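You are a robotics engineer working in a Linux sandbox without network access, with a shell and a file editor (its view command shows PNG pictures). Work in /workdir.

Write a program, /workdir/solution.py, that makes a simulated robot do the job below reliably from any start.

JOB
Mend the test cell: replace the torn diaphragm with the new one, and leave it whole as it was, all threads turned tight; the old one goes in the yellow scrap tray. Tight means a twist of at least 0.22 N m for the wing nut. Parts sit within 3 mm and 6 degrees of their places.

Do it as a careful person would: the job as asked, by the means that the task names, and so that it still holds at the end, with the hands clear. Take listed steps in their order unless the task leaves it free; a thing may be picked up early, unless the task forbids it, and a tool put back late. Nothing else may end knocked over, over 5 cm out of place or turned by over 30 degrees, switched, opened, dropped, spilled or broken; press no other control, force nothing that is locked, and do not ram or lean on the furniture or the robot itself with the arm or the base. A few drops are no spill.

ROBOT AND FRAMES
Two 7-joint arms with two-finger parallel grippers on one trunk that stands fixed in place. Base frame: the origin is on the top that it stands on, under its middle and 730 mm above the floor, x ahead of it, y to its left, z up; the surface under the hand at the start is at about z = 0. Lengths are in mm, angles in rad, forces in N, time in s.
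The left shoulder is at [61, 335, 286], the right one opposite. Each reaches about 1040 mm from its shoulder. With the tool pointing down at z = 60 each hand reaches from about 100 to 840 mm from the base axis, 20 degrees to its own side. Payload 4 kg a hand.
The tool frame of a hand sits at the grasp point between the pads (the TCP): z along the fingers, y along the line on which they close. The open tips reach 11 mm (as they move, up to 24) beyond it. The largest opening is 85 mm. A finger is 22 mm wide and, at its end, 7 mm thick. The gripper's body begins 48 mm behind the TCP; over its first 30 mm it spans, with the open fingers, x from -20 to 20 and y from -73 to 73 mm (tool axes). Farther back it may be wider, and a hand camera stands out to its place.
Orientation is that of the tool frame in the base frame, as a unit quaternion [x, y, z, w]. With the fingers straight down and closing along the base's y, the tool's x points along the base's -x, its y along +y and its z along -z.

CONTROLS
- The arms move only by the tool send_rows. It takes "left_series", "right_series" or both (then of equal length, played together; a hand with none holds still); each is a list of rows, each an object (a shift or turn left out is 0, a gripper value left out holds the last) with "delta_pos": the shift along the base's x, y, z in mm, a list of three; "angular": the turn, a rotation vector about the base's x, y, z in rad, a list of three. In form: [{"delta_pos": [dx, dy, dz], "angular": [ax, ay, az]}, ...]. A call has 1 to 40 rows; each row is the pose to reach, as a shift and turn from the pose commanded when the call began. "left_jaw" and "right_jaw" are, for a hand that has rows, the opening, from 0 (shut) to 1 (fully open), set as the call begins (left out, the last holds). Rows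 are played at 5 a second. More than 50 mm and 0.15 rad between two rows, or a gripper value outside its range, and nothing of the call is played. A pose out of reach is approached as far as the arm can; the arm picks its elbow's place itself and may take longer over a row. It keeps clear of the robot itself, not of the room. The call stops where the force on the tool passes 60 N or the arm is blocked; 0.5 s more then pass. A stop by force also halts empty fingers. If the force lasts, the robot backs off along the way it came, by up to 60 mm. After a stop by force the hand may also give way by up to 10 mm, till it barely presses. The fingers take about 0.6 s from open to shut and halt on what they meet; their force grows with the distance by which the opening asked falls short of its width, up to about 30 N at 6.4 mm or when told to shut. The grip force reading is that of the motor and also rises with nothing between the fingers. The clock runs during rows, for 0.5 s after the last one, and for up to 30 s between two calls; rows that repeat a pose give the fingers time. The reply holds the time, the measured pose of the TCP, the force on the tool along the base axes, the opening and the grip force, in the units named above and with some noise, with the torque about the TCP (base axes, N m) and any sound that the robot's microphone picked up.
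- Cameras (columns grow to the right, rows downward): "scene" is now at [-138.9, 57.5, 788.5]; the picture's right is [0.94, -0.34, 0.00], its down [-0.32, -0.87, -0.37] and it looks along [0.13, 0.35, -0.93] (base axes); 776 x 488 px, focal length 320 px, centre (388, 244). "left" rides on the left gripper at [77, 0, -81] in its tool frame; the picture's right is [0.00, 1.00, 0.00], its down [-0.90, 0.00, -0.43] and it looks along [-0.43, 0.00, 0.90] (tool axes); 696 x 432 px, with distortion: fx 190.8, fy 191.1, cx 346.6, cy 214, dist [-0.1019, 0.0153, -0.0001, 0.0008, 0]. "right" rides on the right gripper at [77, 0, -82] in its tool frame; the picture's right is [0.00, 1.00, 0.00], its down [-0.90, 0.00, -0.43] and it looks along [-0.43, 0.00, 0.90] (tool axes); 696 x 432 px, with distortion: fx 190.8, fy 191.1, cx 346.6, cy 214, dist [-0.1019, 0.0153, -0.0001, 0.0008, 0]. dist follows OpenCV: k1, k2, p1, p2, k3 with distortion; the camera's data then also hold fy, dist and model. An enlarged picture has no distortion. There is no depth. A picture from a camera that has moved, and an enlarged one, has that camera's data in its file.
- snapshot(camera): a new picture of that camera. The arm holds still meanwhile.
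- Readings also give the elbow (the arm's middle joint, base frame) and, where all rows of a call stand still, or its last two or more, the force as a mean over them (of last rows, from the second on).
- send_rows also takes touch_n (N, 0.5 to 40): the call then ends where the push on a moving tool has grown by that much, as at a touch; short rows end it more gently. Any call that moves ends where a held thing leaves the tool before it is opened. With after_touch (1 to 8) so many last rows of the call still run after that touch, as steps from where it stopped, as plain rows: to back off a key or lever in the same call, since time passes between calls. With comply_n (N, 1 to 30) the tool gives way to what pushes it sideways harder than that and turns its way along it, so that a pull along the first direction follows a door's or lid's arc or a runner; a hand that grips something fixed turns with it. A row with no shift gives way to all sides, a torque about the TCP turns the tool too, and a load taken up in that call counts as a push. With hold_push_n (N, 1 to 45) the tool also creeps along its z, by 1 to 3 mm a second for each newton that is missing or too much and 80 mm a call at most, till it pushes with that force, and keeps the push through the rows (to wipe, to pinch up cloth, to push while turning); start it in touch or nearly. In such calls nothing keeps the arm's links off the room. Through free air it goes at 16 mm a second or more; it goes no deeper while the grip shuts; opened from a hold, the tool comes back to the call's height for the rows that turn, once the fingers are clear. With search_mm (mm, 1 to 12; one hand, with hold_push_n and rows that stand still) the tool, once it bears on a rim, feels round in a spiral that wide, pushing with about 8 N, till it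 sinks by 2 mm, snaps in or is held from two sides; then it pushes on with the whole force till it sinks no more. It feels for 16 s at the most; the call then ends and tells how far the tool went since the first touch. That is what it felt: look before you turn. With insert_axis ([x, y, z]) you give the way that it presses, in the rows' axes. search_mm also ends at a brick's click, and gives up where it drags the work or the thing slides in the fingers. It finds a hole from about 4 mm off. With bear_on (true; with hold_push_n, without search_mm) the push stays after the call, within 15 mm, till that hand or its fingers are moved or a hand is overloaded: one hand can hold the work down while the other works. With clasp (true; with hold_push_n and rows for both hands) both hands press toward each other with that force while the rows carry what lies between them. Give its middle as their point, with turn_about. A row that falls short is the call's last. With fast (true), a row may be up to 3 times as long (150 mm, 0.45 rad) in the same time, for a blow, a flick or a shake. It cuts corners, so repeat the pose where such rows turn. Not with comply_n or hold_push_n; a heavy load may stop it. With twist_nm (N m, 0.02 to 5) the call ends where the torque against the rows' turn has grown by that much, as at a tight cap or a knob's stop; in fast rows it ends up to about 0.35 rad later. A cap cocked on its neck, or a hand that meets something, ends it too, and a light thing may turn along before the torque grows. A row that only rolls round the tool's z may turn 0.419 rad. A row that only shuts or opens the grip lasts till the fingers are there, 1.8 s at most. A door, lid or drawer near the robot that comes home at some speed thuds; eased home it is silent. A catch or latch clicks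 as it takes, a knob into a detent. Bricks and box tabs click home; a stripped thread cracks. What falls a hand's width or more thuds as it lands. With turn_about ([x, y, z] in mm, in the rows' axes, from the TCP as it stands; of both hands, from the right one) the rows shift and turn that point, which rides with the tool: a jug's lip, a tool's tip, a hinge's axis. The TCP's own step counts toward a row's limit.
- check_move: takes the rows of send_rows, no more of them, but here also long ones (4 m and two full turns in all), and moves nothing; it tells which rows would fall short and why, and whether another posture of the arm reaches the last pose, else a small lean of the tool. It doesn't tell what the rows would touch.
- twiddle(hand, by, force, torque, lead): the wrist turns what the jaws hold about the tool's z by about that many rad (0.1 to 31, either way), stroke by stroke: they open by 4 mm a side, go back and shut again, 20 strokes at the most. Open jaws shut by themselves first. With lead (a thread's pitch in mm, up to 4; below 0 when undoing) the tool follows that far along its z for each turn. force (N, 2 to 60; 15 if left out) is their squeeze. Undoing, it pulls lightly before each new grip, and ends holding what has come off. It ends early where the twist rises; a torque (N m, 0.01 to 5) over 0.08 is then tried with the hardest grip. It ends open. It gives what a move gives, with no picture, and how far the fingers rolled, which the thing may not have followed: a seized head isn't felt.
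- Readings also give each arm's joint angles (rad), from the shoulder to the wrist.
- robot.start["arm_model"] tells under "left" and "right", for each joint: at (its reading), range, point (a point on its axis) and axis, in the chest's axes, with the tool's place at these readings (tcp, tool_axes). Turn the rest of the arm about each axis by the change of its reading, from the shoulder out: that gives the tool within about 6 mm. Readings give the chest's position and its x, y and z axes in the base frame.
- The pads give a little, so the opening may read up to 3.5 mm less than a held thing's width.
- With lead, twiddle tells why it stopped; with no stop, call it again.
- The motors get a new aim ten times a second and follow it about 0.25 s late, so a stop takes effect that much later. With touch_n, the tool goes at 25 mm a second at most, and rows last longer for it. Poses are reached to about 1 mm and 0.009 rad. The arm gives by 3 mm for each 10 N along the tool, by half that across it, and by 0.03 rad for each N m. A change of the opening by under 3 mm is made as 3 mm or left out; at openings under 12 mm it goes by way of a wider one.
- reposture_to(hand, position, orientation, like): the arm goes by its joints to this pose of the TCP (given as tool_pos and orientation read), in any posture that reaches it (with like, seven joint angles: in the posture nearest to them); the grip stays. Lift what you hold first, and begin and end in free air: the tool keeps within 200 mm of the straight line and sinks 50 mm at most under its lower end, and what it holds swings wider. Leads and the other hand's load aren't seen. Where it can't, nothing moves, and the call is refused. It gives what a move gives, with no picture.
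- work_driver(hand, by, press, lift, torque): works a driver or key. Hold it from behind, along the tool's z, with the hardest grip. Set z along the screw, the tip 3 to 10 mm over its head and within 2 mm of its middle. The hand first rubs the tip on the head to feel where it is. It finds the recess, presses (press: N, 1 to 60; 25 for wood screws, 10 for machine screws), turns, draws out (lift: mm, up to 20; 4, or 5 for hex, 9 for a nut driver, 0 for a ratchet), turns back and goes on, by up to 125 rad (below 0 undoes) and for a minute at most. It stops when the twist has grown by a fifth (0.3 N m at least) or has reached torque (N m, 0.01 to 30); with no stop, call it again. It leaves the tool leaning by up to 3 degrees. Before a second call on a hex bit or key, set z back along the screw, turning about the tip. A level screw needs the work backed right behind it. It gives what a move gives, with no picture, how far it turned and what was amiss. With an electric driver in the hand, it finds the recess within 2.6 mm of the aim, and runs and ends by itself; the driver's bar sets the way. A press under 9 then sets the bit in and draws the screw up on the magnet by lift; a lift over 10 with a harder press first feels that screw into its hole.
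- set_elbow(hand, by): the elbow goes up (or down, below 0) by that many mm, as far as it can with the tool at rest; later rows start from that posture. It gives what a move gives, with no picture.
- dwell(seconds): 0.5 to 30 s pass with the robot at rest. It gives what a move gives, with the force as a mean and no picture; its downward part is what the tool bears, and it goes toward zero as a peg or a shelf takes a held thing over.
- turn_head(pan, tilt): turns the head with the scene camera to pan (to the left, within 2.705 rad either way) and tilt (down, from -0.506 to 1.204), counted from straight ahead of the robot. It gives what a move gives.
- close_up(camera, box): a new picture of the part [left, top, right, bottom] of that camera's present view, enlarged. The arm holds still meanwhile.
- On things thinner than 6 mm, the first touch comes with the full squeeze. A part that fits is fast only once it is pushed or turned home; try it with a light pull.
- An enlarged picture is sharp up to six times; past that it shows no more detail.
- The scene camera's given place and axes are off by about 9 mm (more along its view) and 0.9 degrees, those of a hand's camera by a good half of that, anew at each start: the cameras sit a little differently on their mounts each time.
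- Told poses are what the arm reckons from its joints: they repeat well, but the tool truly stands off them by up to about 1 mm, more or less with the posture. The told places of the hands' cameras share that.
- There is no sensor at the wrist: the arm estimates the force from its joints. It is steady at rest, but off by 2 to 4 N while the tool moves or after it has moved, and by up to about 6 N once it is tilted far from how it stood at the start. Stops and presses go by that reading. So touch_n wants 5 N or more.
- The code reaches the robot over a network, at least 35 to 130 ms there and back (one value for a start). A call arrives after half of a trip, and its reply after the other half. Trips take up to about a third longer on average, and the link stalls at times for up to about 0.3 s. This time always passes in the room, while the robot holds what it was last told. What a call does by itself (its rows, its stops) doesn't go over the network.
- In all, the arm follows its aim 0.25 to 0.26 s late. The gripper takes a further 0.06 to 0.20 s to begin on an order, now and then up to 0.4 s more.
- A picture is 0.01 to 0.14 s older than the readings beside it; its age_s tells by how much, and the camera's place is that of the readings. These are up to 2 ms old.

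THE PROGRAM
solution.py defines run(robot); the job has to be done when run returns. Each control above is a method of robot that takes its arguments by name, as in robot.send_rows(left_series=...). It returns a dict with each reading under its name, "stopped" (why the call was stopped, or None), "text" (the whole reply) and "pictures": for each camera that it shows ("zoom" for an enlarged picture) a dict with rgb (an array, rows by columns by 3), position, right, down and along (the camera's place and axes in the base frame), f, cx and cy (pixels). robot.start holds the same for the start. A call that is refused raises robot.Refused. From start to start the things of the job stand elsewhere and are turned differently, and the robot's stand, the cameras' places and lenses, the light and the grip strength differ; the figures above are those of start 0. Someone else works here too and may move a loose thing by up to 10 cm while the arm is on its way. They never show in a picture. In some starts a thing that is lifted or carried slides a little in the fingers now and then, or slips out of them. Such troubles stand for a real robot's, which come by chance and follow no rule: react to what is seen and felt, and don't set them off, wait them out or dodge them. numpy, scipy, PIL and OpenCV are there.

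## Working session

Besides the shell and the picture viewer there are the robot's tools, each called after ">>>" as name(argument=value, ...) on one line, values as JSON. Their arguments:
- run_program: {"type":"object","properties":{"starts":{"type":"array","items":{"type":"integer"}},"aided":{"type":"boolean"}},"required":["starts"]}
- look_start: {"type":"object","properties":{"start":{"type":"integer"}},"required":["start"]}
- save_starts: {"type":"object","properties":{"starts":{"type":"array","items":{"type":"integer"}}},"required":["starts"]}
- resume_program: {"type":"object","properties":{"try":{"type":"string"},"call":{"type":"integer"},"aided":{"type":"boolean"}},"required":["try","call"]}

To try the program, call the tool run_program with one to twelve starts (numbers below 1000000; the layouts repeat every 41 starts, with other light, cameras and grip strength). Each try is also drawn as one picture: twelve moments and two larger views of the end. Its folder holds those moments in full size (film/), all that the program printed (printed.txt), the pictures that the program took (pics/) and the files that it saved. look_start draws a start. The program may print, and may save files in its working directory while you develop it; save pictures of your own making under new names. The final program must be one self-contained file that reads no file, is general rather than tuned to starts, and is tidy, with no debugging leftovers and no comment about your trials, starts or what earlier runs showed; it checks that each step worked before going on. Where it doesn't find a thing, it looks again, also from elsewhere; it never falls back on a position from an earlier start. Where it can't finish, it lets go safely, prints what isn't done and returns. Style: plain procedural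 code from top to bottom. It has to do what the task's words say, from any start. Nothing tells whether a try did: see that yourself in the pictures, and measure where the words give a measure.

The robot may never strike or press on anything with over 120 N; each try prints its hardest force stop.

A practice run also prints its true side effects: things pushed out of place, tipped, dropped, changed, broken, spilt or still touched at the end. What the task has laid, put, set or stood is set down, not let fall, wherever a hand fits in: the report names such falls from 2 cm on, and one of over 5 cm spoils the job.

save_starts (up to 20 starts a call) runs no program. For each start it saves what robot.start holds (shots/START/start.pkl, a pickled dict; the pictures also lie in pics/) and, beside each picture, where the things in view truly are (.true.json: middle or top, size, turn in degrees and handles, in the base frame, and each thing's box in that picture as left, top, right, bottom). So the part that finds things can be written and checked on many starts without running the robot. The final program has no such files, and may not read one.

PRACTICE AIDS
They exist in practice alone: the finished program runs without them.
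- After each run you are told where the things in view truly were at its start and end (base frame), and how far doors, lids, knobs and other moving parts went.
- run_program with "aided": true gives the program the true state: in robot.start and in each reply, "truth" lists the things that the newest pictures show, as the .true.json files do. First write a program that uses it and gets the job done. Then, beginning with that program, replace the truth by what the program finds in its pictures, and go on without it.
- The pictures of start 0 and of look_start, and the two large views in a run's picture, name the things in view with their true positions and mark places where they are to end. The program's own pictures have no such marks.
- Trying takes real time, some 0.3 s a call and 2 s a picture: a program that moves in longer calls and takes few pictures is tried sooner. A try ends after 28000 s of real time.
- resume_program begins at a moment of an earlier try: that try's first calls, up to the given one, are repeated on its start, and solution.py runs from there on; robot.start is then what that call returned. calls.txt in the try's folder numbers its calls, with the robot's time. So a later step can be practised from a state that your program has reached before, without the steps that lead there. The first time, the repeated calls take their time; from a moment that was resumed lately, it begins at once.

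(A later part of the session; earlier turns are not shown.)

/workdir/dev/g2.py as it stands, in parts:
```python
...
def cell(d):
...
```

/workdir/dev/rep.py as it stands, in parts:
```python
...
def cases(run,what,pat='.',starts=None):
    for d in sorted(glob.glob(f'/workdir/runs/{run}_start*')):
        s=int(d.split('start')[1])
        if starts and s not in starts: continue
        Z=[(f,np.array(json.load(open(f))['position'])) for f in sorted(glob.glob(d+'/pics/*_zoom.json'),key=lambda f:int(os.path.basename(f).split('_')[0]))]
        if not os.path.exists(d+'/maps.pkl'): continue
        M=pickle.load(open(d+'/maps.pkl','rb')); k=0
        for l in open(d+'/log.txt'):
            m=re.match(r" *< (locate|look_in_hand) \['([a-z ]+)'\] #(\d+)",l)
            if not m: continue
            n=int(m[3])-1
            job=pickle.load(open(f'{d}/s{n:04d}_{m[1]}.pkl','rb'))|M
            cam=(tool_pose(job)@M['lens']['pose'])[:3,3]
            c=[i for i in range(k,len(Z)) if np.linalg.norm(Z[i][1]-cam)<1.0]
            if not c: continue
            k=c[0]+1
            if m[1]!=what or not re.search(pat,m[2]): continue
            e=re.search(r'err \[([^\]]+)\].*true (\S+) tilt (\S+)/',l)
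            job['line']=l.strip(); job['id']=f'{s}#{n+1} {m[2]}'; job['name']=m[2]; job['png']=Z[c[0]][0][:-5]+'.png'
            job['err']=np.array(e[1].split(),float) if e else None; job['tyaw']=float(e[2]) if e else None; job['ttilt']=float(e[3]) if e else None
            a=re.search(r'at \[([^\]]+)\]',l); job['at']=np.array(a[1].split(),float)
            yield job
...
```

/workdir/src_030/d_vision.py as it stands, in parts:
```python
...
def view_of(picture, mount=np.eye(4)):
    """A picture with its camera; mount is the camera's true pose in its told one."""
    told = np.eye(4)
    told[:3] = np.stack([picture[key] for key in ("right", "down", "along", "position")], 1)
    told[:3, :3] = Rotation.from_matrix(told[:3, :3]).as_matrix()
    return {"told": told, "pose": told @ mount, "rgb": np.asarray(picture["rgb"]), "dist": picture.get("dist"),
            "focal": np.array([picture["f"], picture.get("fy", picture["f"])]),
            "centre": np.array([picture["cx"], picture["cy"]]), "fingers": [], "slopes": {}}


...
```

```bash
cd /workdir; cat dev/vw.py | head -40; grep -nE "locate \['(new diaphragm|torn diaphragm|clamp ring|cover|spring cap|piston)'\]" runs/031_start71/log.txt | cut -c1-120
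```

```text
import sys
exec(open('/workdir/dev/off.py').read())
def ldv(p):
    d=pickle.load(open(p,'rb')); v=d['view']; v['rgb']=cv2.imdecode(v['rgb'],1); return d
if __name__=='__main__':
    ims=[]
    for n in sys.argv[2:]:
        p=glob.glob('/workdir/runs/%s/v%04d_*.pkl'%(sys.argv[1],int(n)))[0]
        v=ldv(p)['view']; print(p,v['rgb'].shape)
        ims.append(cv2.resize(v['rgb'],(500,500),interpolation=cv2.INTER_AREA))
    sheet(ims,3)
234:   < locate ['cover'] #215 0.345 q [0.35, 0.34, 0.24, 0.43] at [156.22 154.88  53.  ] err [ 0.22 -1.12  0.  ] yaw 45
258:   < locate ['cover'] #231 0.617 q [0.62, 0.62, 0.32] at [-27.09 169.75   0.  ] err [ 0.91 -0.25  0.  ] yaw 89.6 tru
266:   < locate ['spring cap'] #236 0.596 q [0.6, 0.29, 0.27, 0.67] at [156.21 154.77  70.  ] err [ 0.21 -1.23  0.  ] ya
288:   < locate ['spring cap'] #252 0.659 q [0.66, 0.22, 0.22] at [277.88 176.88   0.  ] err [ 0.88 -0.12  0.  ] yaw 0.5
325:   < locate ['piston'] #277 0.49 q [0.49, 0.38, 0.19, 0.51] at [156.12 154.77  39.  ] err [ 1.12 -1.23 -0.5 ] yaw 45
347:   < locate ['piston'] #293 0.511 q [0.51, 0.29, 0.23] at [322.17 158.88   0.  ] err [ 1.17 -1.12 -0.5 ] yaw 29.9 tr
355:   < locate ['clamp ring'] #298 0.512 q [0.51, 0.27, 0.5, 0.58] at [156.27 154.01  39.  ] err [ 1.27 -0.99  0.  ] ya
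377:   < locate ['clamp ring'] #314 0.57 q [0.57, 0.27, 0.23] at [259.36 124.05   0.  ] err [ 0.36 -0.95  0.  ] yaw 29.8
385:   < locate ['torn diaphragm'] #319 0.547 q [0.55, 0.25, 0.23, 0.54] at [156.   153.89  36.  ] err [ 1.   -1.11 -0.5
408:   < locate ['torn diaphragm'] #336 0.573 q [0.57, 0.24, 0.24] at [324.06 278.28   4.  ] err [ 1.06 -0.72 -0.5 ] yaw
421:   < locate ['new diaphragm'] #346 0.623 q [0.62, 0.25, 0.24] at [ 65.18 213.02  -0.  ] err [ 0.18  0.02 -0.5 ] yaw 
443:   < locate ['new diaphragm'] #362 0.589 q [0.59, 0.26, 0.34, 0.59] at [157.91 155.18  36.  ] err [ 1.91  0.18 -0.5 
450:   < locate ['clamp ring'] #366 0.581 q [0.58, 0.23, 0.27] at [259.2  123.93   0.  ] err [ 0.2  -1.07  0.  ] yaw 29.
471:   < locate ['clamp ring'] #382 0.572 q [0.57, 0.32, 0.25, 0.62] at [156.72 154.7   39.  ] err [ 0.72 -0.3   0.  ] y
479:   < locate ['piston'] #387 0.498 q [0.5, 0.28, 0.21] at [322.26 158.91   0.  ] err [ 1.26 -1.09 -0.5 ] yaw 29.9 tru
500:   < locate ['piston'] #403 0.476 q [0.48, 0.27, 0.17, 0.51] at [156.19 154.96  39.  ] err [ 0.19 -1.04 -0.5 ] yaw 3
535:   < locate ['spring cap'] #427 0.625 q [0.63, 0.21, 0.18] at [277.67 176.4    0.  ] err [ 0.67 -0.6   0.  ] yaw 0.5
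557:   < locate ['spring cap'] #444 0.658 q [0.66, 0.31, 0.28, 0.67] at [155.79 154.2   70.  ] err [ 0.79 -0.8   0.  ] y
564:   < locate ['cover'] #448 0.598 q [0.6, 0.6, 0.32] at [-27.   169.52   0.  ] err [ 1.   -0.48  0.  ] yaw 89.5 true 
586:   < locate ['cover'] #464 0.5 q [0.5, 0.5, 0.35, 0.53] at [156.47 154.21  53.  ] err [ 1.47 -0.79  0.  ] yaw 45.0 t
```

```bash
cd /workdir; python3 dev/vw.py 031_start71 231 298 319 346 362 382
```

```text
/workdir/runs/031_start71/v0231_locate.pkl (434, 696, 3)
/workdir/runs/031_start71/v0298_locate.pkl (434, 696, 3)
/workdir/runs/031_start71/v0319_locate.pkl (434, 696, 3)
/workdir/runs/031_start71/v0346_locate.pkl (434, 696, 3)
/workdir/runs/031_start71/v0362_locate.pkl (434, 696, 3)
/workdir/runs/031_start71/v0382_locate.pkl (434, 696, 3)
```

View /workdir/pics/m.png

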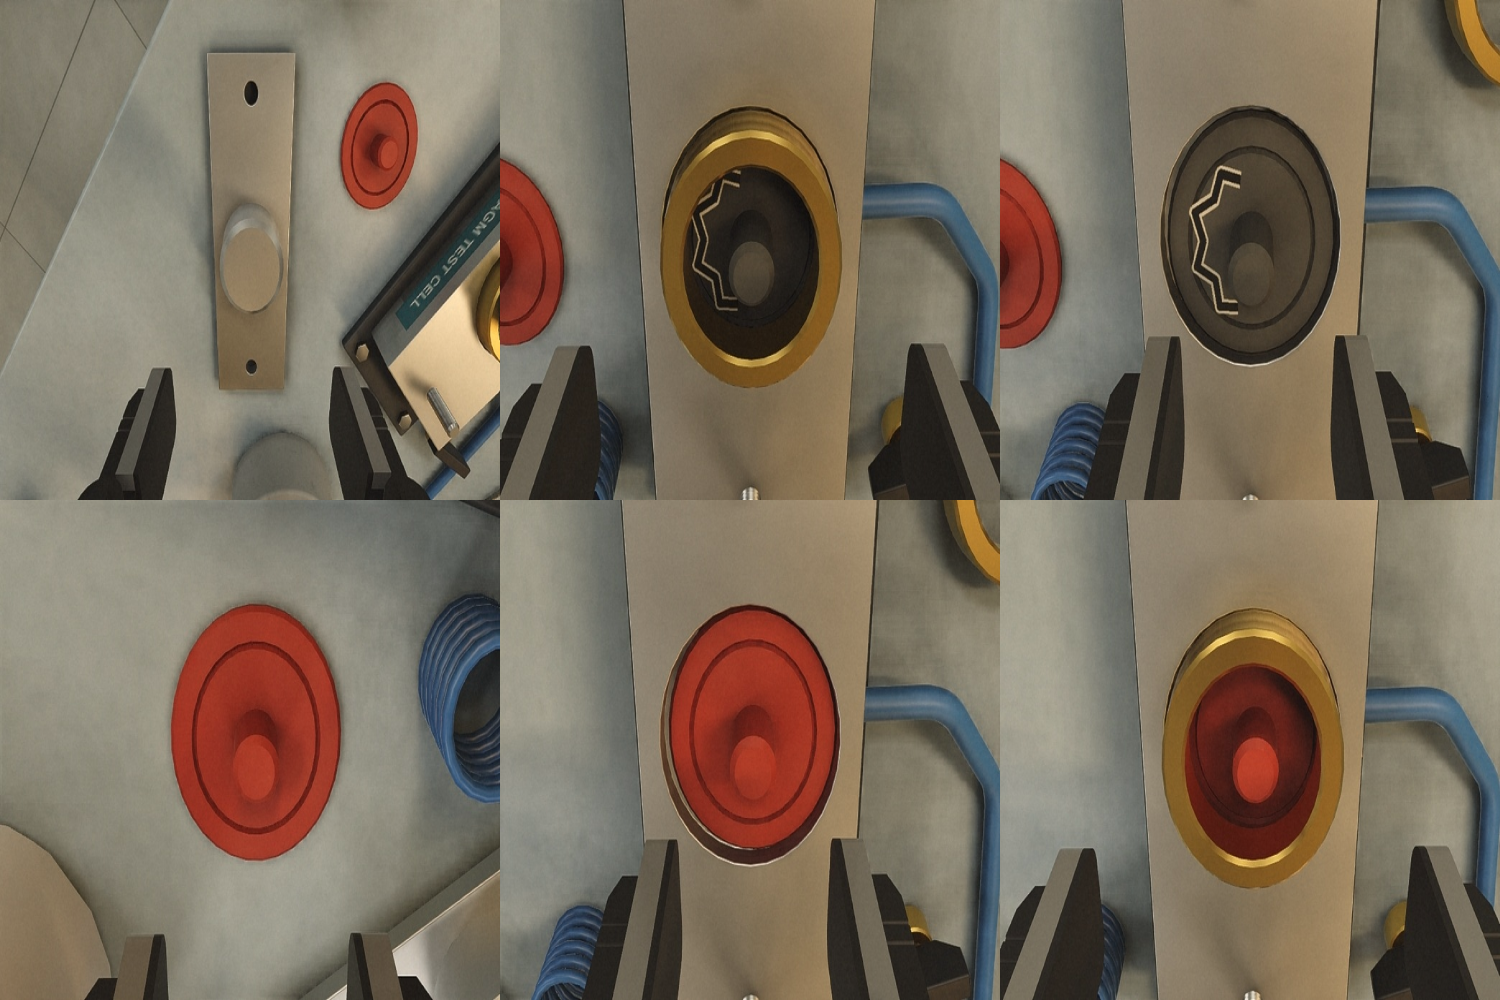

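```bash
cd /workdir; python3 - <<'PY'
p='src/e_scene.py'
s=open(p).read()
if not s.startswith('#'):
    s="# --------------------------------------------------------------- the bench\n# Its maps are arrays over a grid of places round the cell.\n\n"+s
    open(p,'w').write(s)
PY
dev/build.sh; grep -nE "^# -+" solution.py; awk 'length>120' solution.py | wc -l; python3 -m pyflakes solution.py 2>&1 | head; grep -nE "open\(|pickle|truth|import " solution.py; grep -nE "^\s*#" solution.py | grep -vE "# -{5}"; cp solution.py dev/solution_clean_031.py
```

```text
1734 solution.py
24:# ---------------------------------------------------------------- geometry
78:# ------------------------------------------------------------------ shapes
175:# ------------------------------------------------------------------- parts
258:# ------------------------------------------------------------------ vision
460:# --------------------------------------------------------------- the bench
617:# ----------------------------------------------------------------- the arm
839:# -------------------------------------------------------------- the survey
983:# ---------------------------------------------------------------- planning
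1225:# ------------------------------------------------------- finding and moving
1501:# ----------------------------------------------------------- the wing nuts
1661:# ----------------------------------------------------------------- the job
0
python3.13: No module named pyflakes
8:import contextlib
9:import itertools
10:import math
12:import cv2
13:import numpy as np
14:from scipy.optimize import least_squares
15:from scipy.spatial import ConvexHull
16:from scipy.spatial.transform import Rotation
199:# seat: the height of the foot in the cell; entry: how deep it goes in; grip: the TCP's height over the foot;
200:# opening: of the jaws before and after; width: where they take it; period: the turn after which it looks the same;
201:# tilts: at which it may lean or lie after a fall, in degrees about its x axis or, below nought, its y axis.
461:# Its maps are arrays over a grid of places round the cell.
618:# A stance is five numbers: the TCP's place, the azimuth of the camera's side of the hand,
619:# and how far the fingers lean toward that side.
```

>>> run_program(starts=[84,85,86,87,88,89,90,91,92,93,98,123])

```text
start 84: the program ran to its end; ended at 1160 s after 680 calls; force stops 0; side effects: none; picture: runs/032_start84/film.png
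truly, at the start (base frame, mm): new diaphragm middle [55.0, 141.0, 10.0], turned 129.0 degrees; clamp ring middle [226.0, 226.0, 46.0], turned -135.0 degrees; cell cover middle [226.0, 226.0, 72.0], turned -135.0 degrees; wing nut middle [274.0, 274.0, 75.0], turned -135.0 degrees; wing nut middle [178.0, 178.0, 75.0], turned -135.0 degrees; yellow scrap tray top [392.0, 350.0, 4.0], turned -135.0 degrees; leaflet middle [423.0, 62.0, 133.0], turned -128.0 degrees; air hose middle [530.0, 587.0, 3.0]; air hose middle [459.0, 657.0, 3.0]; hose plug middle [612.0, 638.0, 8.0], turned -32.0 degrees; hose plug middle [581.0, 669.0, 8.0], turned 103.0 degrees; scrap tray middle [392.0, 350.0, 14.0], turned -135.0 degrees; hose plug middle [542.0, 708.0, 8.0], turned -19.0 degrees; hose plug middle [511.0, 740.0, 8.0], turned 122.0 degrees
truly, at the end (base frame, mm): cell cover middle [226.0, 225.0, 72.0], turned -135.0 degrees; wing nut middle [274.0, 274.0, 75.0], turned -16.0 degrees; wing nut middle [178.0, 178.0, 75.0], turned 38.0 degrees; torn diaphragm middle [384.0, 342.0, 14.0], turned -120.0 degrees; yellow scrap tray top [393.0, 350.0, 4.0], turned -135.0 degrees; leaflet middle [423.0, 62.0, 133.0], turned -128.0 degrees; scrap tray middle [393.0, 350.0, 14.0], turned -135.0 degrees; stud cap middle [-102.0, -42.0, 12.0], turned -133.0 degrees; blanking plug middle [-55.0, -89.0, 12.0], turned -146.0 degrees; stud cap middle [-148.0, 4.0, 12.0], turned -125.0 degrees; cable grommet middle [-194.0, 51.0, 15.0], turned -127.0 degrees
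The test cell is mended and the torn diaphragm lies in the tray.

start 85: the program ran to its end; ended at 1272 s after 757 calls; force stops 0; side effects: none; picture: runs/032_start85/film.png
truly, at the start (base frame, mm): new diaphragm middle [284.0, 144.0, 10.0], turned 14.0 degrees; clamp ring middle [156.0, 156.0, 46.0], turned -135.0 degrees; cell cover middle [156.0, 156.0, 72.0], turned -135.0 degrees; wing nut middle [204.0, 204.0, 75.0], turned -135.0 degrees; wing nut middle [107.0, 107.0, 75.0], turned -135.0 degrees; yellow scrap tray top [322.0, 279.0, 4.0], turned -135.0 degrees; leaflet middle [417.0, 44.0, 133.0], turned -139.0 degrees; air hose middle [459.0, 516.0, 3.0]; air hose middle [388.0, 586.0, 3.0]; hose plug middle [542.0, 567.0, 8.0], turned -32.0 degrees; hose plug middle [511.0, 598.0, 8.0], turned 103.0 degrees; hose plug middle [471.0, 638.0, 8.0], turned -19.0 degrees; scrap tray middle [322.0, 279.0, 14.0], turned -135.0 degrees; hose plug middle [440.0, 669.0, 8.0], turned 122.0 degrees
truly, at the end (base frame, mm): new diaphragm middle [156.0, 157.0, 45.0], turned 29.0 degrees; cell cover middle [155.0, 156.0, 72.0], turned -135.0 degrees; wing nut middle [204.0, 204.0, 75.0], turned 143.0 degrees; wing nut middle [107.0, 107.0, 75.0], turned 37.0 degrees; torn diaphragm middle [323.0, 280.0, 14.0], turned -150.0 degrees; yellow scrap tray top [322.0, 280.0, 4.0], turned -135.0 degrees; leaflet middle [417.0, 44.0, 133.0], turned -139.0 degrees; scrap tray middle [322.0, 280.0, 14.0], turned -135.0 degrees; blanking plug middle [-126.0, -160.0, 12.0], turned -146.0 degrees; hose plug middle [440.0, 669.0, 8.0], turned 122.0 degrees; hose plug middle [471.0, 638.0, 8.0], turned -19.0 degrees; air hose middle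 [388.0, 586.0, 3.0]
The spring has slipped out of the fingers.
The test cell is mended and the torn diaphragm lies in the tray.

start 86: the program ran to its end; ended at 1101 s after 670 calls; force stops 0; side effects: none; picture: runs/032_start86/film.png
truly, at the start (base frame, mm): new diaphragm middle [41.0, 211.0, 10.0], turned -75.0 degrees; clamp ring middle [156.0, 156.0, 46.0], turned -135.0 degrees; cell cover middle [156.0, 156.0, 72.0], turned -135.0 degrees; wing nut middle [204.0, 204.0, 75.0], turned -135.0 degrees; wing nut middle [107.0, 107.0, 75.0], turned -135.0 degrees; yellow scrap tray top [322.0, 279.0, 4.0], turned -135.0 degrees; leaflet middle [431.0, 50.0, 133.0], turned -143.0 degrees; air hose middle [459.0, 516.0, 3.0]; air hose middle [388.0, 586.0, 3.0]; hose plug middle [511.0, 598.0, 8.0], turned 103.0 degrees; hose plug middle [542.0, 567.0, 8.0], turned -32.0 degrees; hose plug middle [471.0, 638.0, 8.0], turned -19.0 degrees; hose plug middle [440.0, 669.0, 8.0], turned 122.0 degrees; scrap tray middle [322.0, 279.0, 14.0], turned -135.0 degrees
truly, at the end (base frame, mm): cell cover middle [155.0, 156.0, 72.0], turned -135.0 degrees; wing nut middle [204.0, 204.0, 75.0], turned 129.0 degrees; wing nut middle [107.0, 107.0, 75.0], turned -43.0 degrees; torn diaphragm middle [323.0, 279.0, 14.0], turned -156.0 degrees; yellow scrap tray top [322.0, 280.0, 4.0], turned -135.0 degrees; scrap tray middle [322.0, 280.0, 14.0], turned -135.0 degrees; leaflet middle [431.0, 50.0, 133.0], turned -143.0 degrees; blanking plug middle [-126.0, -160.0, 12.0], turned -146.0 degrees; hose plug middle [440.0, 669.0, 8.0], turned 122.0 degrees; cable grommet middle [-265.0, -20.0, 15.0], turned -127.0 degrees
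The test cell is mended and the torn diaphragm lies in the tray.

start 87: the program ran to its end; ended at 1246 s after 701 calls; force stops 0; side effects: none; picture: runs/032_start87/film.png
truly, at the start (base frame, mm): new diaphragm middle [36.0, 215.0, 10.0], turned -146.0 degrees; clamp ring middle [226.0, 226.0, 46.0], turned -135.0 degrees; cell cover middle [226.0, 226.0, 72.0], turned -135.0 degrees; wing nut middle [274.0, 274.0, 75.0], turned -135.0 degrees; wing nut middle [178.0, 178.0, 75.0], turned -135.0 degrees; yellow scrap tray top [392.0, 350.0, 4.0], turned -135.0 degrees; leaflet middle [459.0, 63.0, 133.0], turned -126.0 degrees; scrap tray middle [392.0, 350.0, 14.0], turned -135.0 degrees; air hose middle [530.0, 587.0, 3.0]; air hose middle [459.0, 657.0, 3.0]; hose plug middle [581.0, 669.0, 8.0], turned 103.0 degrees; hose plug middle [542.0, 708.0, 8.0], turned -19.0 degrees; hose plug middle [612.0, 638.0, 8.0], turned -32.0 degrees; hose plug middle [511.0, 740.0, 8.0], turned 122.0 degrees
truly, at the end (base frame, mm): clamp ring middle [226.0, 227.0, 46.0], turned -130.0 degrees; cell cover middle [226.0, 227.0, 72.0], turned -135.0 degrees; wing nut middle [274.0, 274.0, 75.0], turned -102.0 degrees; wing nut middle [178.0, 178.0, 75.0], turned -92.0 degrees; torn diaphragm middle [384.0, 340.0, 14.0], turned -120.0 degrees; yellow scrap tray top [392.0, 350.0, 4.0], turned -135.0 degrees; leaflet middle [459.0, 63.0, 133.0], turned -126.0 degrees; scrap tray middle [392.0, 350.0, 14.0], turned -135.0 degrees; stud cap middle [-102.0, -42.0, 12.0], turned -133.0 degrees; blanking plug middle [-55.0, -89.0, 12.0], turned -146.0 degrees; stud cap middle [-148.0, 4.0, 12.0], turned -125.0 degrees; cable grommet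 middle [-194.0, 51.0, 15.0], turned -127.0 degrees
The cover has slipped out of the fingers.
The test cell is mended and the torn diaphragm lies in the tray.

start 88: the program ran to its end; ended at 1129 s after 643 calls; force stops 0; side effects: none; picture: runs/032_start88/film.png
truly, at the start (base frame, mm): new diaphragm middle [9.0, 142.0, 10.0], turned 51.0 degrees; clamp ring middle [156.0, 156.0, 46.0], turned -135.0 degrees; cell cover middle [156.0, 156.0, 72.0], turned -135.0 degrees; wing nut middle [204.0, 204.0, 75.0], turned -135.0 degrees; wing nut middle [107.0, 107.0, 75.0], turned -135.0 degrees; yellow scrap tray top [322.0, 279.0, 4.0], turned -135.0 degrees; leaflet middle [338.0, -31.0, 133.0], turned -139.0 degrees; air hose middle [459.0, 516.0, 3.0]; air hose middle [388.0, 586.0, 3.0]; hose plug middle [542.0, 567.0, 8.0], turned -32.0 degrees; hose plug middle [511.0, 598.0, 8.0], turned 103.0 degrees; hose plug middle [471.0, 638.0, 8.0], turned -19.0 degrees; hose plug middle [440.0, 669.0, 8.0], turned 122.0 degrees; scrap tray middle [322.0, 279.0, 14.0], turned -135.0 degrees
truly, at the end (base frame, mm): cell cover middle [156.0, 156.0, 72.0], turned -135.0 degrees; wing nut middle [204.0, 204.0, 75.0], turned 176.0 degrees; wing nut middle [107.0, 107.0, 75.0], turned 14.0 degrees; torn diaphragm middle [322.0, 279.0, 14.0], turned -149.0 degrees; yellow scrap tray top [322.0, 280.0, 4.0], turned -135.0 degrees; leaflet middle [338.0, -31.0, 133.0], turned -139.0 degrees; scrap tray middle [322.0, 280.0, 14.0], turned -135.0 degrees; stud cap middle [-172.0, -113.0, 12.0], turned -133.0 degrees; blanking plug middle [-126.0, -160.0, 12.0], turned -146.0 degrees; hose plug middle [440.0, 669.0, 8.0], turned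 122.0 degrees; cable grommet middle [-265.0, -20.0, 15.0], turned -127.0 degrees; air hose middle [388.0, 586.0, 3.0]; hose plug middle [471.0, 638.0, 8.0], turned -19.0 degrees
The test cell is mended and the torn diaphragm lies in the tray.

start 89: the program ran to its end; ended at 1162 s after 703 calls; force stops 0; side effects: none; picture: runs/032_start89/film.png
truly, at the start (base frame, mm): new diaphragm middle [323.0, -608.0, 10.0], turned -28.0 degrees; clamp ring middle [339.0, -481.0, 46.0], turned -45.0 degrees; cell cover middle [339.0, -481.0, 72.0], turned -45.0 degrees; wing nut middle [291.0, -433.0, 75.0], turned -45.0 degrees; wing nut middle [388.0, -529.0, 75.0], turned -45.0 degrees; yellow scrap tray top [216.0, -315.0, 4.0], turned -45.0 degrees; leaflet middle [560.0, -266.0, 133.0], turned -51.0 degrees; scrap tray middle [216.0, -315.0, 14.0], turned -45.0 degrees
truly, at the end (base frame, mm): new diaphragm middle [340.0, -481.0, 45.0], turned -13.0 degrees; clamp ring middle [340.0, -481.0, 46.0], turned -45.0 degrees; cell cover middle [339.0, -480.0, 72.0], turned -45.0 degrees; wing nut middle [291.0, -433.0, 75.0], turned -89.0 degrees; wing nut middle [388.0, -529.0, 75.0], turned 58.0 degrees; torn diaphragm middle [221.0, -310.0, 14.0], turned -136.0 degrees; yellow scrap tray top [216.0, -315.0, 4.0], turned -45.0 degrees; scrap tray middle [216.0, -315.0, 14.0], turned -45.0 degrees; leaflet middle [560.0, -266.0, 133.0], turned -51.0 degrees
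The test cell is mended and the torn diaphragm lies in the tray.

start 90: the program ran to its end; ended at 1117 s after 664 calls; force stops 0; side effects: none; picture: runs/032_start90/film.png
truly, at the start (base frame, mm): new diaphragm middle [85.0, 103.0, 10.0], turned 98.0 degrees; clamp ring middle [226.0, 226.0, 46.0], turned -135.0 degrees; cell cover middle [226.0, 226.0, 72.0], turned -135.0 degrees; wing nut middle [274.0, 274.0, 75.0], turned -135.0 degrees; wing nut middle [178.0, 178.0, 75.0], turned -135.0 degrees; yellow scrap tray top [392.0, 350.0, 4.0], turned -135.0 degrees; leaflet middle [454.0, 57.0, 133.0], turned -138.0 degrees; scrap tray middle [392.0, 350.0, 14.0], turned -135.0 degrees; air hose middle [530.0, 587.0, 3.0]; air hose middle [459.0, 657.0, 3.0]; hose plug middle [612.0, 638.0, 8.0], turned -32.0 degrees; hose plug middle [581.0, 669.0, 8.0], turned 103.0 degrees
truly, at the end (base frame, mm): new diaphragm middle [227.0, 226.0, 45.0], turned 98.0 degrees; cell cover middle [226.0, 226.0, 72.0], turned -135.0 degrees; wing nut middle [274.0, 274.0, 75.0], turned -35.0 degrees; wing nut middle [178.0, 178.0, 75.0], turned 37.0 degrees; torn diaphragm middle [384.0, 341.0, 14.0], turned -120.0 degrees; yellow scrap tray top [393.0, 350.0, 4.0], turned -135.0 degrees; leaflet middle [454.0, 57.0, 133.0], turned -138.0 degrees; scrap tray middle [393.0, 350.0, 14.0], turned -135.0 degrees; stud cap middle [-102.0, -42.0, 12.0], turned -133.0 degrees; stud cap middle [-148.0, 4.0, 12.0], turned -125.0 degrees; cable grommet middle [-194.0, 51.0, 15.0], turned -127.0 degrees
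The test cell is mended and the torn diaphragm lies in the tray.

start 91: the program ran to its end; ended at 1123 s after 670 calls; force stops 0; side effects: none; picture: runs/032_start91/film.png
truly, at the start (base frame, mm): new diaphragm middle [85.0, 93.0, 10.0], turned 174.0 degrees; clamp ring middle [226.0, 226.0, 46.0], turned -135.0 degrees; cell cover middle [226.0, 226.0, 72.0], turned -135.0 degrees; wing nut middle [274.0, 274.0, 75.0], turned -135.0 degrees; wing nut middle [178.0, 178.0, 75.0], turned -135.0 degrees; yellow scrap tray top [392.0, 350.0, 4.0], turned -135.0 degrees; leaflet middle [419.0, 21.0, 133.0], turned -131.0 degrees; air hose middle [459.0, 657.0, 3.0]; air hose middle [530.0, 587.0, 3.0]; hose plug middle [542.0, 708.0, 8.0], turned -19.0 degrees; hose plug middle [581.0, 669.0, 8.0], turned 103.0 degrees; hose plug middle [511.0, 740.0, 8.0], turned 122.0 degrees; scrap tray middle [392.0, 350.0, 14.0], turned -135.0 degrees; hose plug middle [612.0, 638.0, 8.0], turned -32.0 degrees
truly, at the end (base frame, mm): clamp ring middle [226.0, 226.0, 46.0], turned -133.0 degrees; cell cover middle [226.0, 226.0, 72.0], turned -135.0 degrees; wing nut middle [274.0, 274.0, 75.0], turned -25.0 degrees; wing nut middle [178.0, 178.0, 75.0], turned -27.0 degrees; torn diaphragm middle [391.0, 335.0, 14.0], turned -119.0 degrees; yellow scrap tray top [392.0, 350.0, 4.0], turned -135.0 degrees; leaflet middle [419.0, 21.0, 133.0], turned -131.0 degrees; scrap tray middle [392.0, 350.0, 14.0], turned -135.0 degrees; stud cap middle [-102.0, -42.0, 12.0], turned -133.0 degrees; stud cap middle [-148.0, 4.0, 12.0], turned -125.0 degrees; cable grommet middle [-194.0, 51.0, 15.0], turned -127.0 degrees
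The test cell is mended and the torn diaphragm lies in the tray.

start 92: the program ran to its end; ended at 1160 s after 663 calls; force stops 0; side effects: none; picture: runs/032_start92/film.png
truly, at the start (base frame, mm): new diaphragm middle [260.0, 175.0, 10.0], turned 179.0 degrees; clamp ring middle [156.0, 226.0, 46.0], turned -135.0 degrees; cell cover middle [156.0, 226.0, 72.0], turned -135.0 degrees; wing nut middle [204.0, 274.0, 75.0], turned -135.0 degrees; wing nut middle [107.0, 178.0, 75.0], turned -135.0 degrees; yellow scrap tray top [322.0, 350.0, 4.0], turned -135.0 degrees; leaflet middle [346.0, 4.0, 133.0], turned -140.0 degrees; air hose middle [459.0, 587.0, 3.0]; hose plug middle [542.0, 638.0, 8.0], turned -32.0 degrees; hose plug middle [511.0, 669.0, 8.0], turned 103.0 degrees; air hose middle [388.0, 657.0, 3.0]; hose plug middle [471.0, 708.0, 8.0], turned -19.0 degrees; hose plug middle [440.0, 740.0, 8.0], turned 122.0 degrees; scrap tray middle [322.0, 350.0, 14.0], turned -135.0 degrees
truly, at the end (base frame, mm): new diaphragm middle [156.0, 226.0, 45.0], turned -165.0 degrees; cell cover middle [155.0, 226.0, 72.0], turned -135.0 degrees; wing nut middle [204.0, 274.0, 75.0], turned -53.0 degrees; wing nut middle [107.0, 178.0, 75.0], turned 49.0 degrees; torn diaphragm middle [316.0, 321.0, 14.0], turned 174.0 degrees; yellow scrap tray top [322.0, 350.0, 4.0], turned -135.0 degrees; leaflet middle [346.0, 4.0, 133.0], turned -140.0 degrees; scrap tray middle [322.0, 350.0, 14.0], turned -135.0 degrees; stud cap middle [-172.0, -42.0, 12.0], turned -133.0 degrees; blanking plug middle [-126.0, -89.0, 12.0], turned -146.0 degrees; stud cap middle [-219.0, 4.0, 12.0], turned -125.0 degrees; cable grommet middle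 [-265.0, 51.0, 15.0], turned -127.0 degrees
The test cell is mended and the torn diaphragm lies in the tray.

start 93: the program ran to its end; ended at 1139 s after 678 calls; force stops 0; side effects: none; picture: runs/032_start93/film.png
truly, at the start (base frame, mm): new diaphragm middle [132.0, 73.0, 10.0], turned -72.0 degrees; clamp ring middle [226.0, 226.0, 46.0], turned -135.0 degrees; cell cover middle [226.0, 226.0, 72.0], turned -135.0 degrees; wing nut middle [274.0, 274.0, 75.0], turned -135.0 degrees; wing nut middle [178.0, 178.0, 75.0], turned -135.0 degrees; yellow scrap tray top [392.0, 350.0, 4.0], turned -135.0 degrees; leaflet middle [479.0, 84.0, 133.0], turned -139.0 degrees; air hose middle [459.0, 657.0, 3.0]; air hose middle [530.0, 587.0, 3.0]; hose plug middle [542.0, 708.0, 8.0], turned -19.0 degrees; hose plug middle [581.0, 669.0, 8.0], turned 103.0 degrees; hose plug middle [511.0, 740.0, 8.0], turned 122.0 degrees; hose plug middle [612.0, 638.0, 8.0], turned -32.0 degrees; scrap tray middle [392.0, 350.0, 14.0], turned -135.0 degrees
truly, at the end (base frame, mm): new diaphragm middle [226.0, 226.0, 45.0], turned -71.0 degrees; cell cover middle [226.0, 227.0, 72.0], turned -135.0 degrees; wing nut middle [274.0, 274.0, 75.0], turned -100.0 degrees; wing nut middle [178.0, 178.0, 75.0], turned -83.0 degrees; torn diaphragm middle [391.0, 335.0, 14.0], turned -122.0 degrees; yellow scrap tray top [392.0, 350.0, 4.0], turned -135.0 degrees; leaflet middle [479.0, 84.0, 133.0], turned -139.0 degrees; scrap tray middle [392.0, 350.0, 14.0], turned -135.0 degrees; stud cap middle [-102.0, -42.0, 12.0], turned -133.0 degrees; blanking plug middle [-55.0, -89.0, 12.0], turned -146.0 degrees; stud cap middle [-148.0, 4.0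, 12.0], turned -125.0 degrees; cable grommet middle [-194.0, 51.0, 15.0], turned -127.0 degrees
The test cell is mended and the torn diaphragm lies in the tray.

start 98: the program ran to its end; ended at 1109 s after 668 calls; force stops 0; side effects: none; picture: runs/032_start98/film.png
truly, at the start (base frame, mm): new diaphragm middle [239.0, -525.0, 10.0], turned -57.0 degrees; clamp ring middle [339.0, -481.0, 46.0], turned -45.0 degrees; cell cover middle [339.0, -481.0, 72.0], turned -45.0 degrees; wing nut middle [291.0, -433.0, 75.0], turned -45.0 degrees; wing nut middle [388.0, -529.0, 75.0], turned -45.0 degrees; yellow scrap tray top [216.0, -315.0, 4.0], turned -45.0 degrees; leaflet middle [506.0, -257.0, 133.0], turned -48.0 degrees; scrap tray middle [216.0, -315.0, 14.0], turned -45.0 degrees
truly, at the end (base frame, mm): new diaphragm middle [339.0, -481.0, 45.0], turned -43.0 degrees; clamp ring middle [339.0, -482.0, 46.0], turned -44.0 degrees; cell cover middle [339.0, -480.0, 72.0], turned -45.0 degrees; wing nut middle [291.0, -433.0, 75.0], turned -77.0 degrees; wing nut middle [388.0, -529.0, 75.0], turned 80.0 degrees; torn diaphragm middle [222.0, -310.0, 14.0], turned -135.0 degrees; yellow scrap tray top [216.0, -315.0, 4.0], turned -45.0 degrees; scrap tray middle [216.0, -315.0, 14.0], turned -45.0 degrees; leaflet middle [506.0, -257.0, 133.0], turned -48.0 degrees
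The test cell is mended and the torn diaphragm lies in the tray.

start 123: the program ran to its end; ended at 1151 s after 701 calls; force stops 0; side effects: none; picture: runs/032_start123/film.png
truly, at the start (base frame, mm): new diaphragm middle [5.0, 247.0, 10.0], turned 50.0 degrees; clamp ring middle [85.0, 156.0, 46.0], turned -135.0 degrees; cell cover middle [85.0, 156.0, 72.0], turned -135.0 degrees; wing nut middle [133.0, 204.0, 75.0], turned -135.0 degrees; wing nut middle [37.0, 107.0, 75.0], turned -135.0 degrees; yellow scrap tray top [251.0, 279.0, 4.0], turned -135.0 degrees; leaflet middle [270.0, -27.0, 133.0], turned -131.0 degrees; air hose middle [388.0, 516.0, 3.0]; hose plug middle [471.0, 567.0, 8.0], turned -32.0 degrees; hose plug middle [440.0, 598.0, 8.0], turned 103.0 degrees; hose plug middle [400.0, 638.0, 8.0], turned -19.0 degrees; air hose middle [318.0, 586.0, 3.0]; hose plug middle [369.0, 669.0, 8.0], turned 122.0 degrees; scrap tray middle [251.0, 279.0, 14.0], turned -135.0 degrees
truly, at the end (base frame, mm): cell cover middle [85.0, 155.0, 72.0], turned -135.0 degrees; wing nut middle [133.0, 204.0, 75.0], turned -53.0 degrees; wing nut middle [37.0, 107.0, 75.0], turned 17.0 degrees; torn diaphragm middle [252.0, 281.0, 14.0], turned -135.0 degrees; yellow scrap tray top [251.0, 280.0, 4.0], turned -135.0 degrees; leaflet middle [270.0, -27.0, 133.0], turned -131.0 degrees; scrap tray middle [251.0, 280.0, 14.0], turned -135.0 degrees; hose plug middle [440.0, 598.0, 8.0], turned 103.0 degrees; hose plug middle [400.0, 638.0, 8.0], turned -19.0 degrees; hose plug middle [471.0, 567.0, 8.0], turned -32.0 degrees; hose plug middle [369.0, 669.0, 8.0], turned 122.0 degrees; blanking plug middle [-197.0, -160.0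, 12.0], turned -146.0 degrees; air hose middle [388.0, 516.0, 3.0]; air hose middle [318.0, 586.0, 3.0]; cable grommet middle [-336.0, -20.0, 15.0], turned -127.0 degrees
The test cell is mended and the torn diaphragm lies in the tray.
```

```bash
cd /workdir; cat runs/032_start85/pics/$(ls runs/032_start85/pics | grep zoom.json | tail -8 | head -1); echo; cat > dev/fin.py <<'PY'
"""fin.py run start... : close-ups after each release in the cell"""
import sys, glob, json, re, numpy as np, cv2
run=sys.argv[1]; rows=[]
for s in sys.argv[2:]:
    d='/workdir/runs/%s_start%s/pics/'%(run,s); Z=[]
    for p in sorted(glob.glob(d+'*_zoom.json'), key=lambda p:int(re.findall(r'(\d+)_zoom',p)[0])):
        j=json.load(open(p)); im=cv2.imread(p[:-4]+'png'); h,w=im.shape[:2]
        R=np.array([j['right'],j['down'],j['along']]).T; e=np.array(j['position'])
        ray=R@np.array([(w/2-j['cx'])/j['f'],(h/2-j['cy'])/j['f'],1])
        Z.append((int(re.findall(r'(\d+)_zoom',p)[0]),e,ray,im))
    hit=lambda z,h: (z[1]+z[2]*(h-z[1][2])/z[2][2])[:2]
    cell=np.median([hit(z,40) for z in Z[1:6]],0)
    near=[z for z in Z if min(np.linalg.norm(hit(z,h)-cell) for h in (45,53,60,72,78))<9 ]
    last=near[-6:]
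    ims=[]
    for z in last+[Z[-1]]:
        h,w=z[3].shape[:2]; im=cv2.resize(z[3][:, (w-h)//2:(w+h)//2] if w>h else z[3],(250,250),interpolation=cv2.INTER_AREA)
        cv2.putText(im,'%s #%d'%(s,z[0]),(4,16),0,0.55,(0,255,255),2); ims.append(im)
    ims+=[np.zeros((250,250,3),np.uint8)]*(7-len(ims))
    rows.append(np.hstack(ims))
cv2.imwrite('/workdir/pics/m.png',np.vstack(rows))
PY
python3 dev/fin.py 032 84 85 86 87 88 89; cp pics/m.png pics/m1.png; python3 dev/fin.py 032 90 91 92 93 98 123; cp pics/m.png pics/m2.png
```

```text
{"position": [319.3, 159.5, 236.6], "right": [0.0008, -1.0, -0.0001], "down": [-0.9538, -0.0007, 0.3005], "along": [-0.3005, -0.0001, -0.9537], "f": 1143.2, "cx": 354.6, "cy": 256.4, "age_s": 0.029}
```

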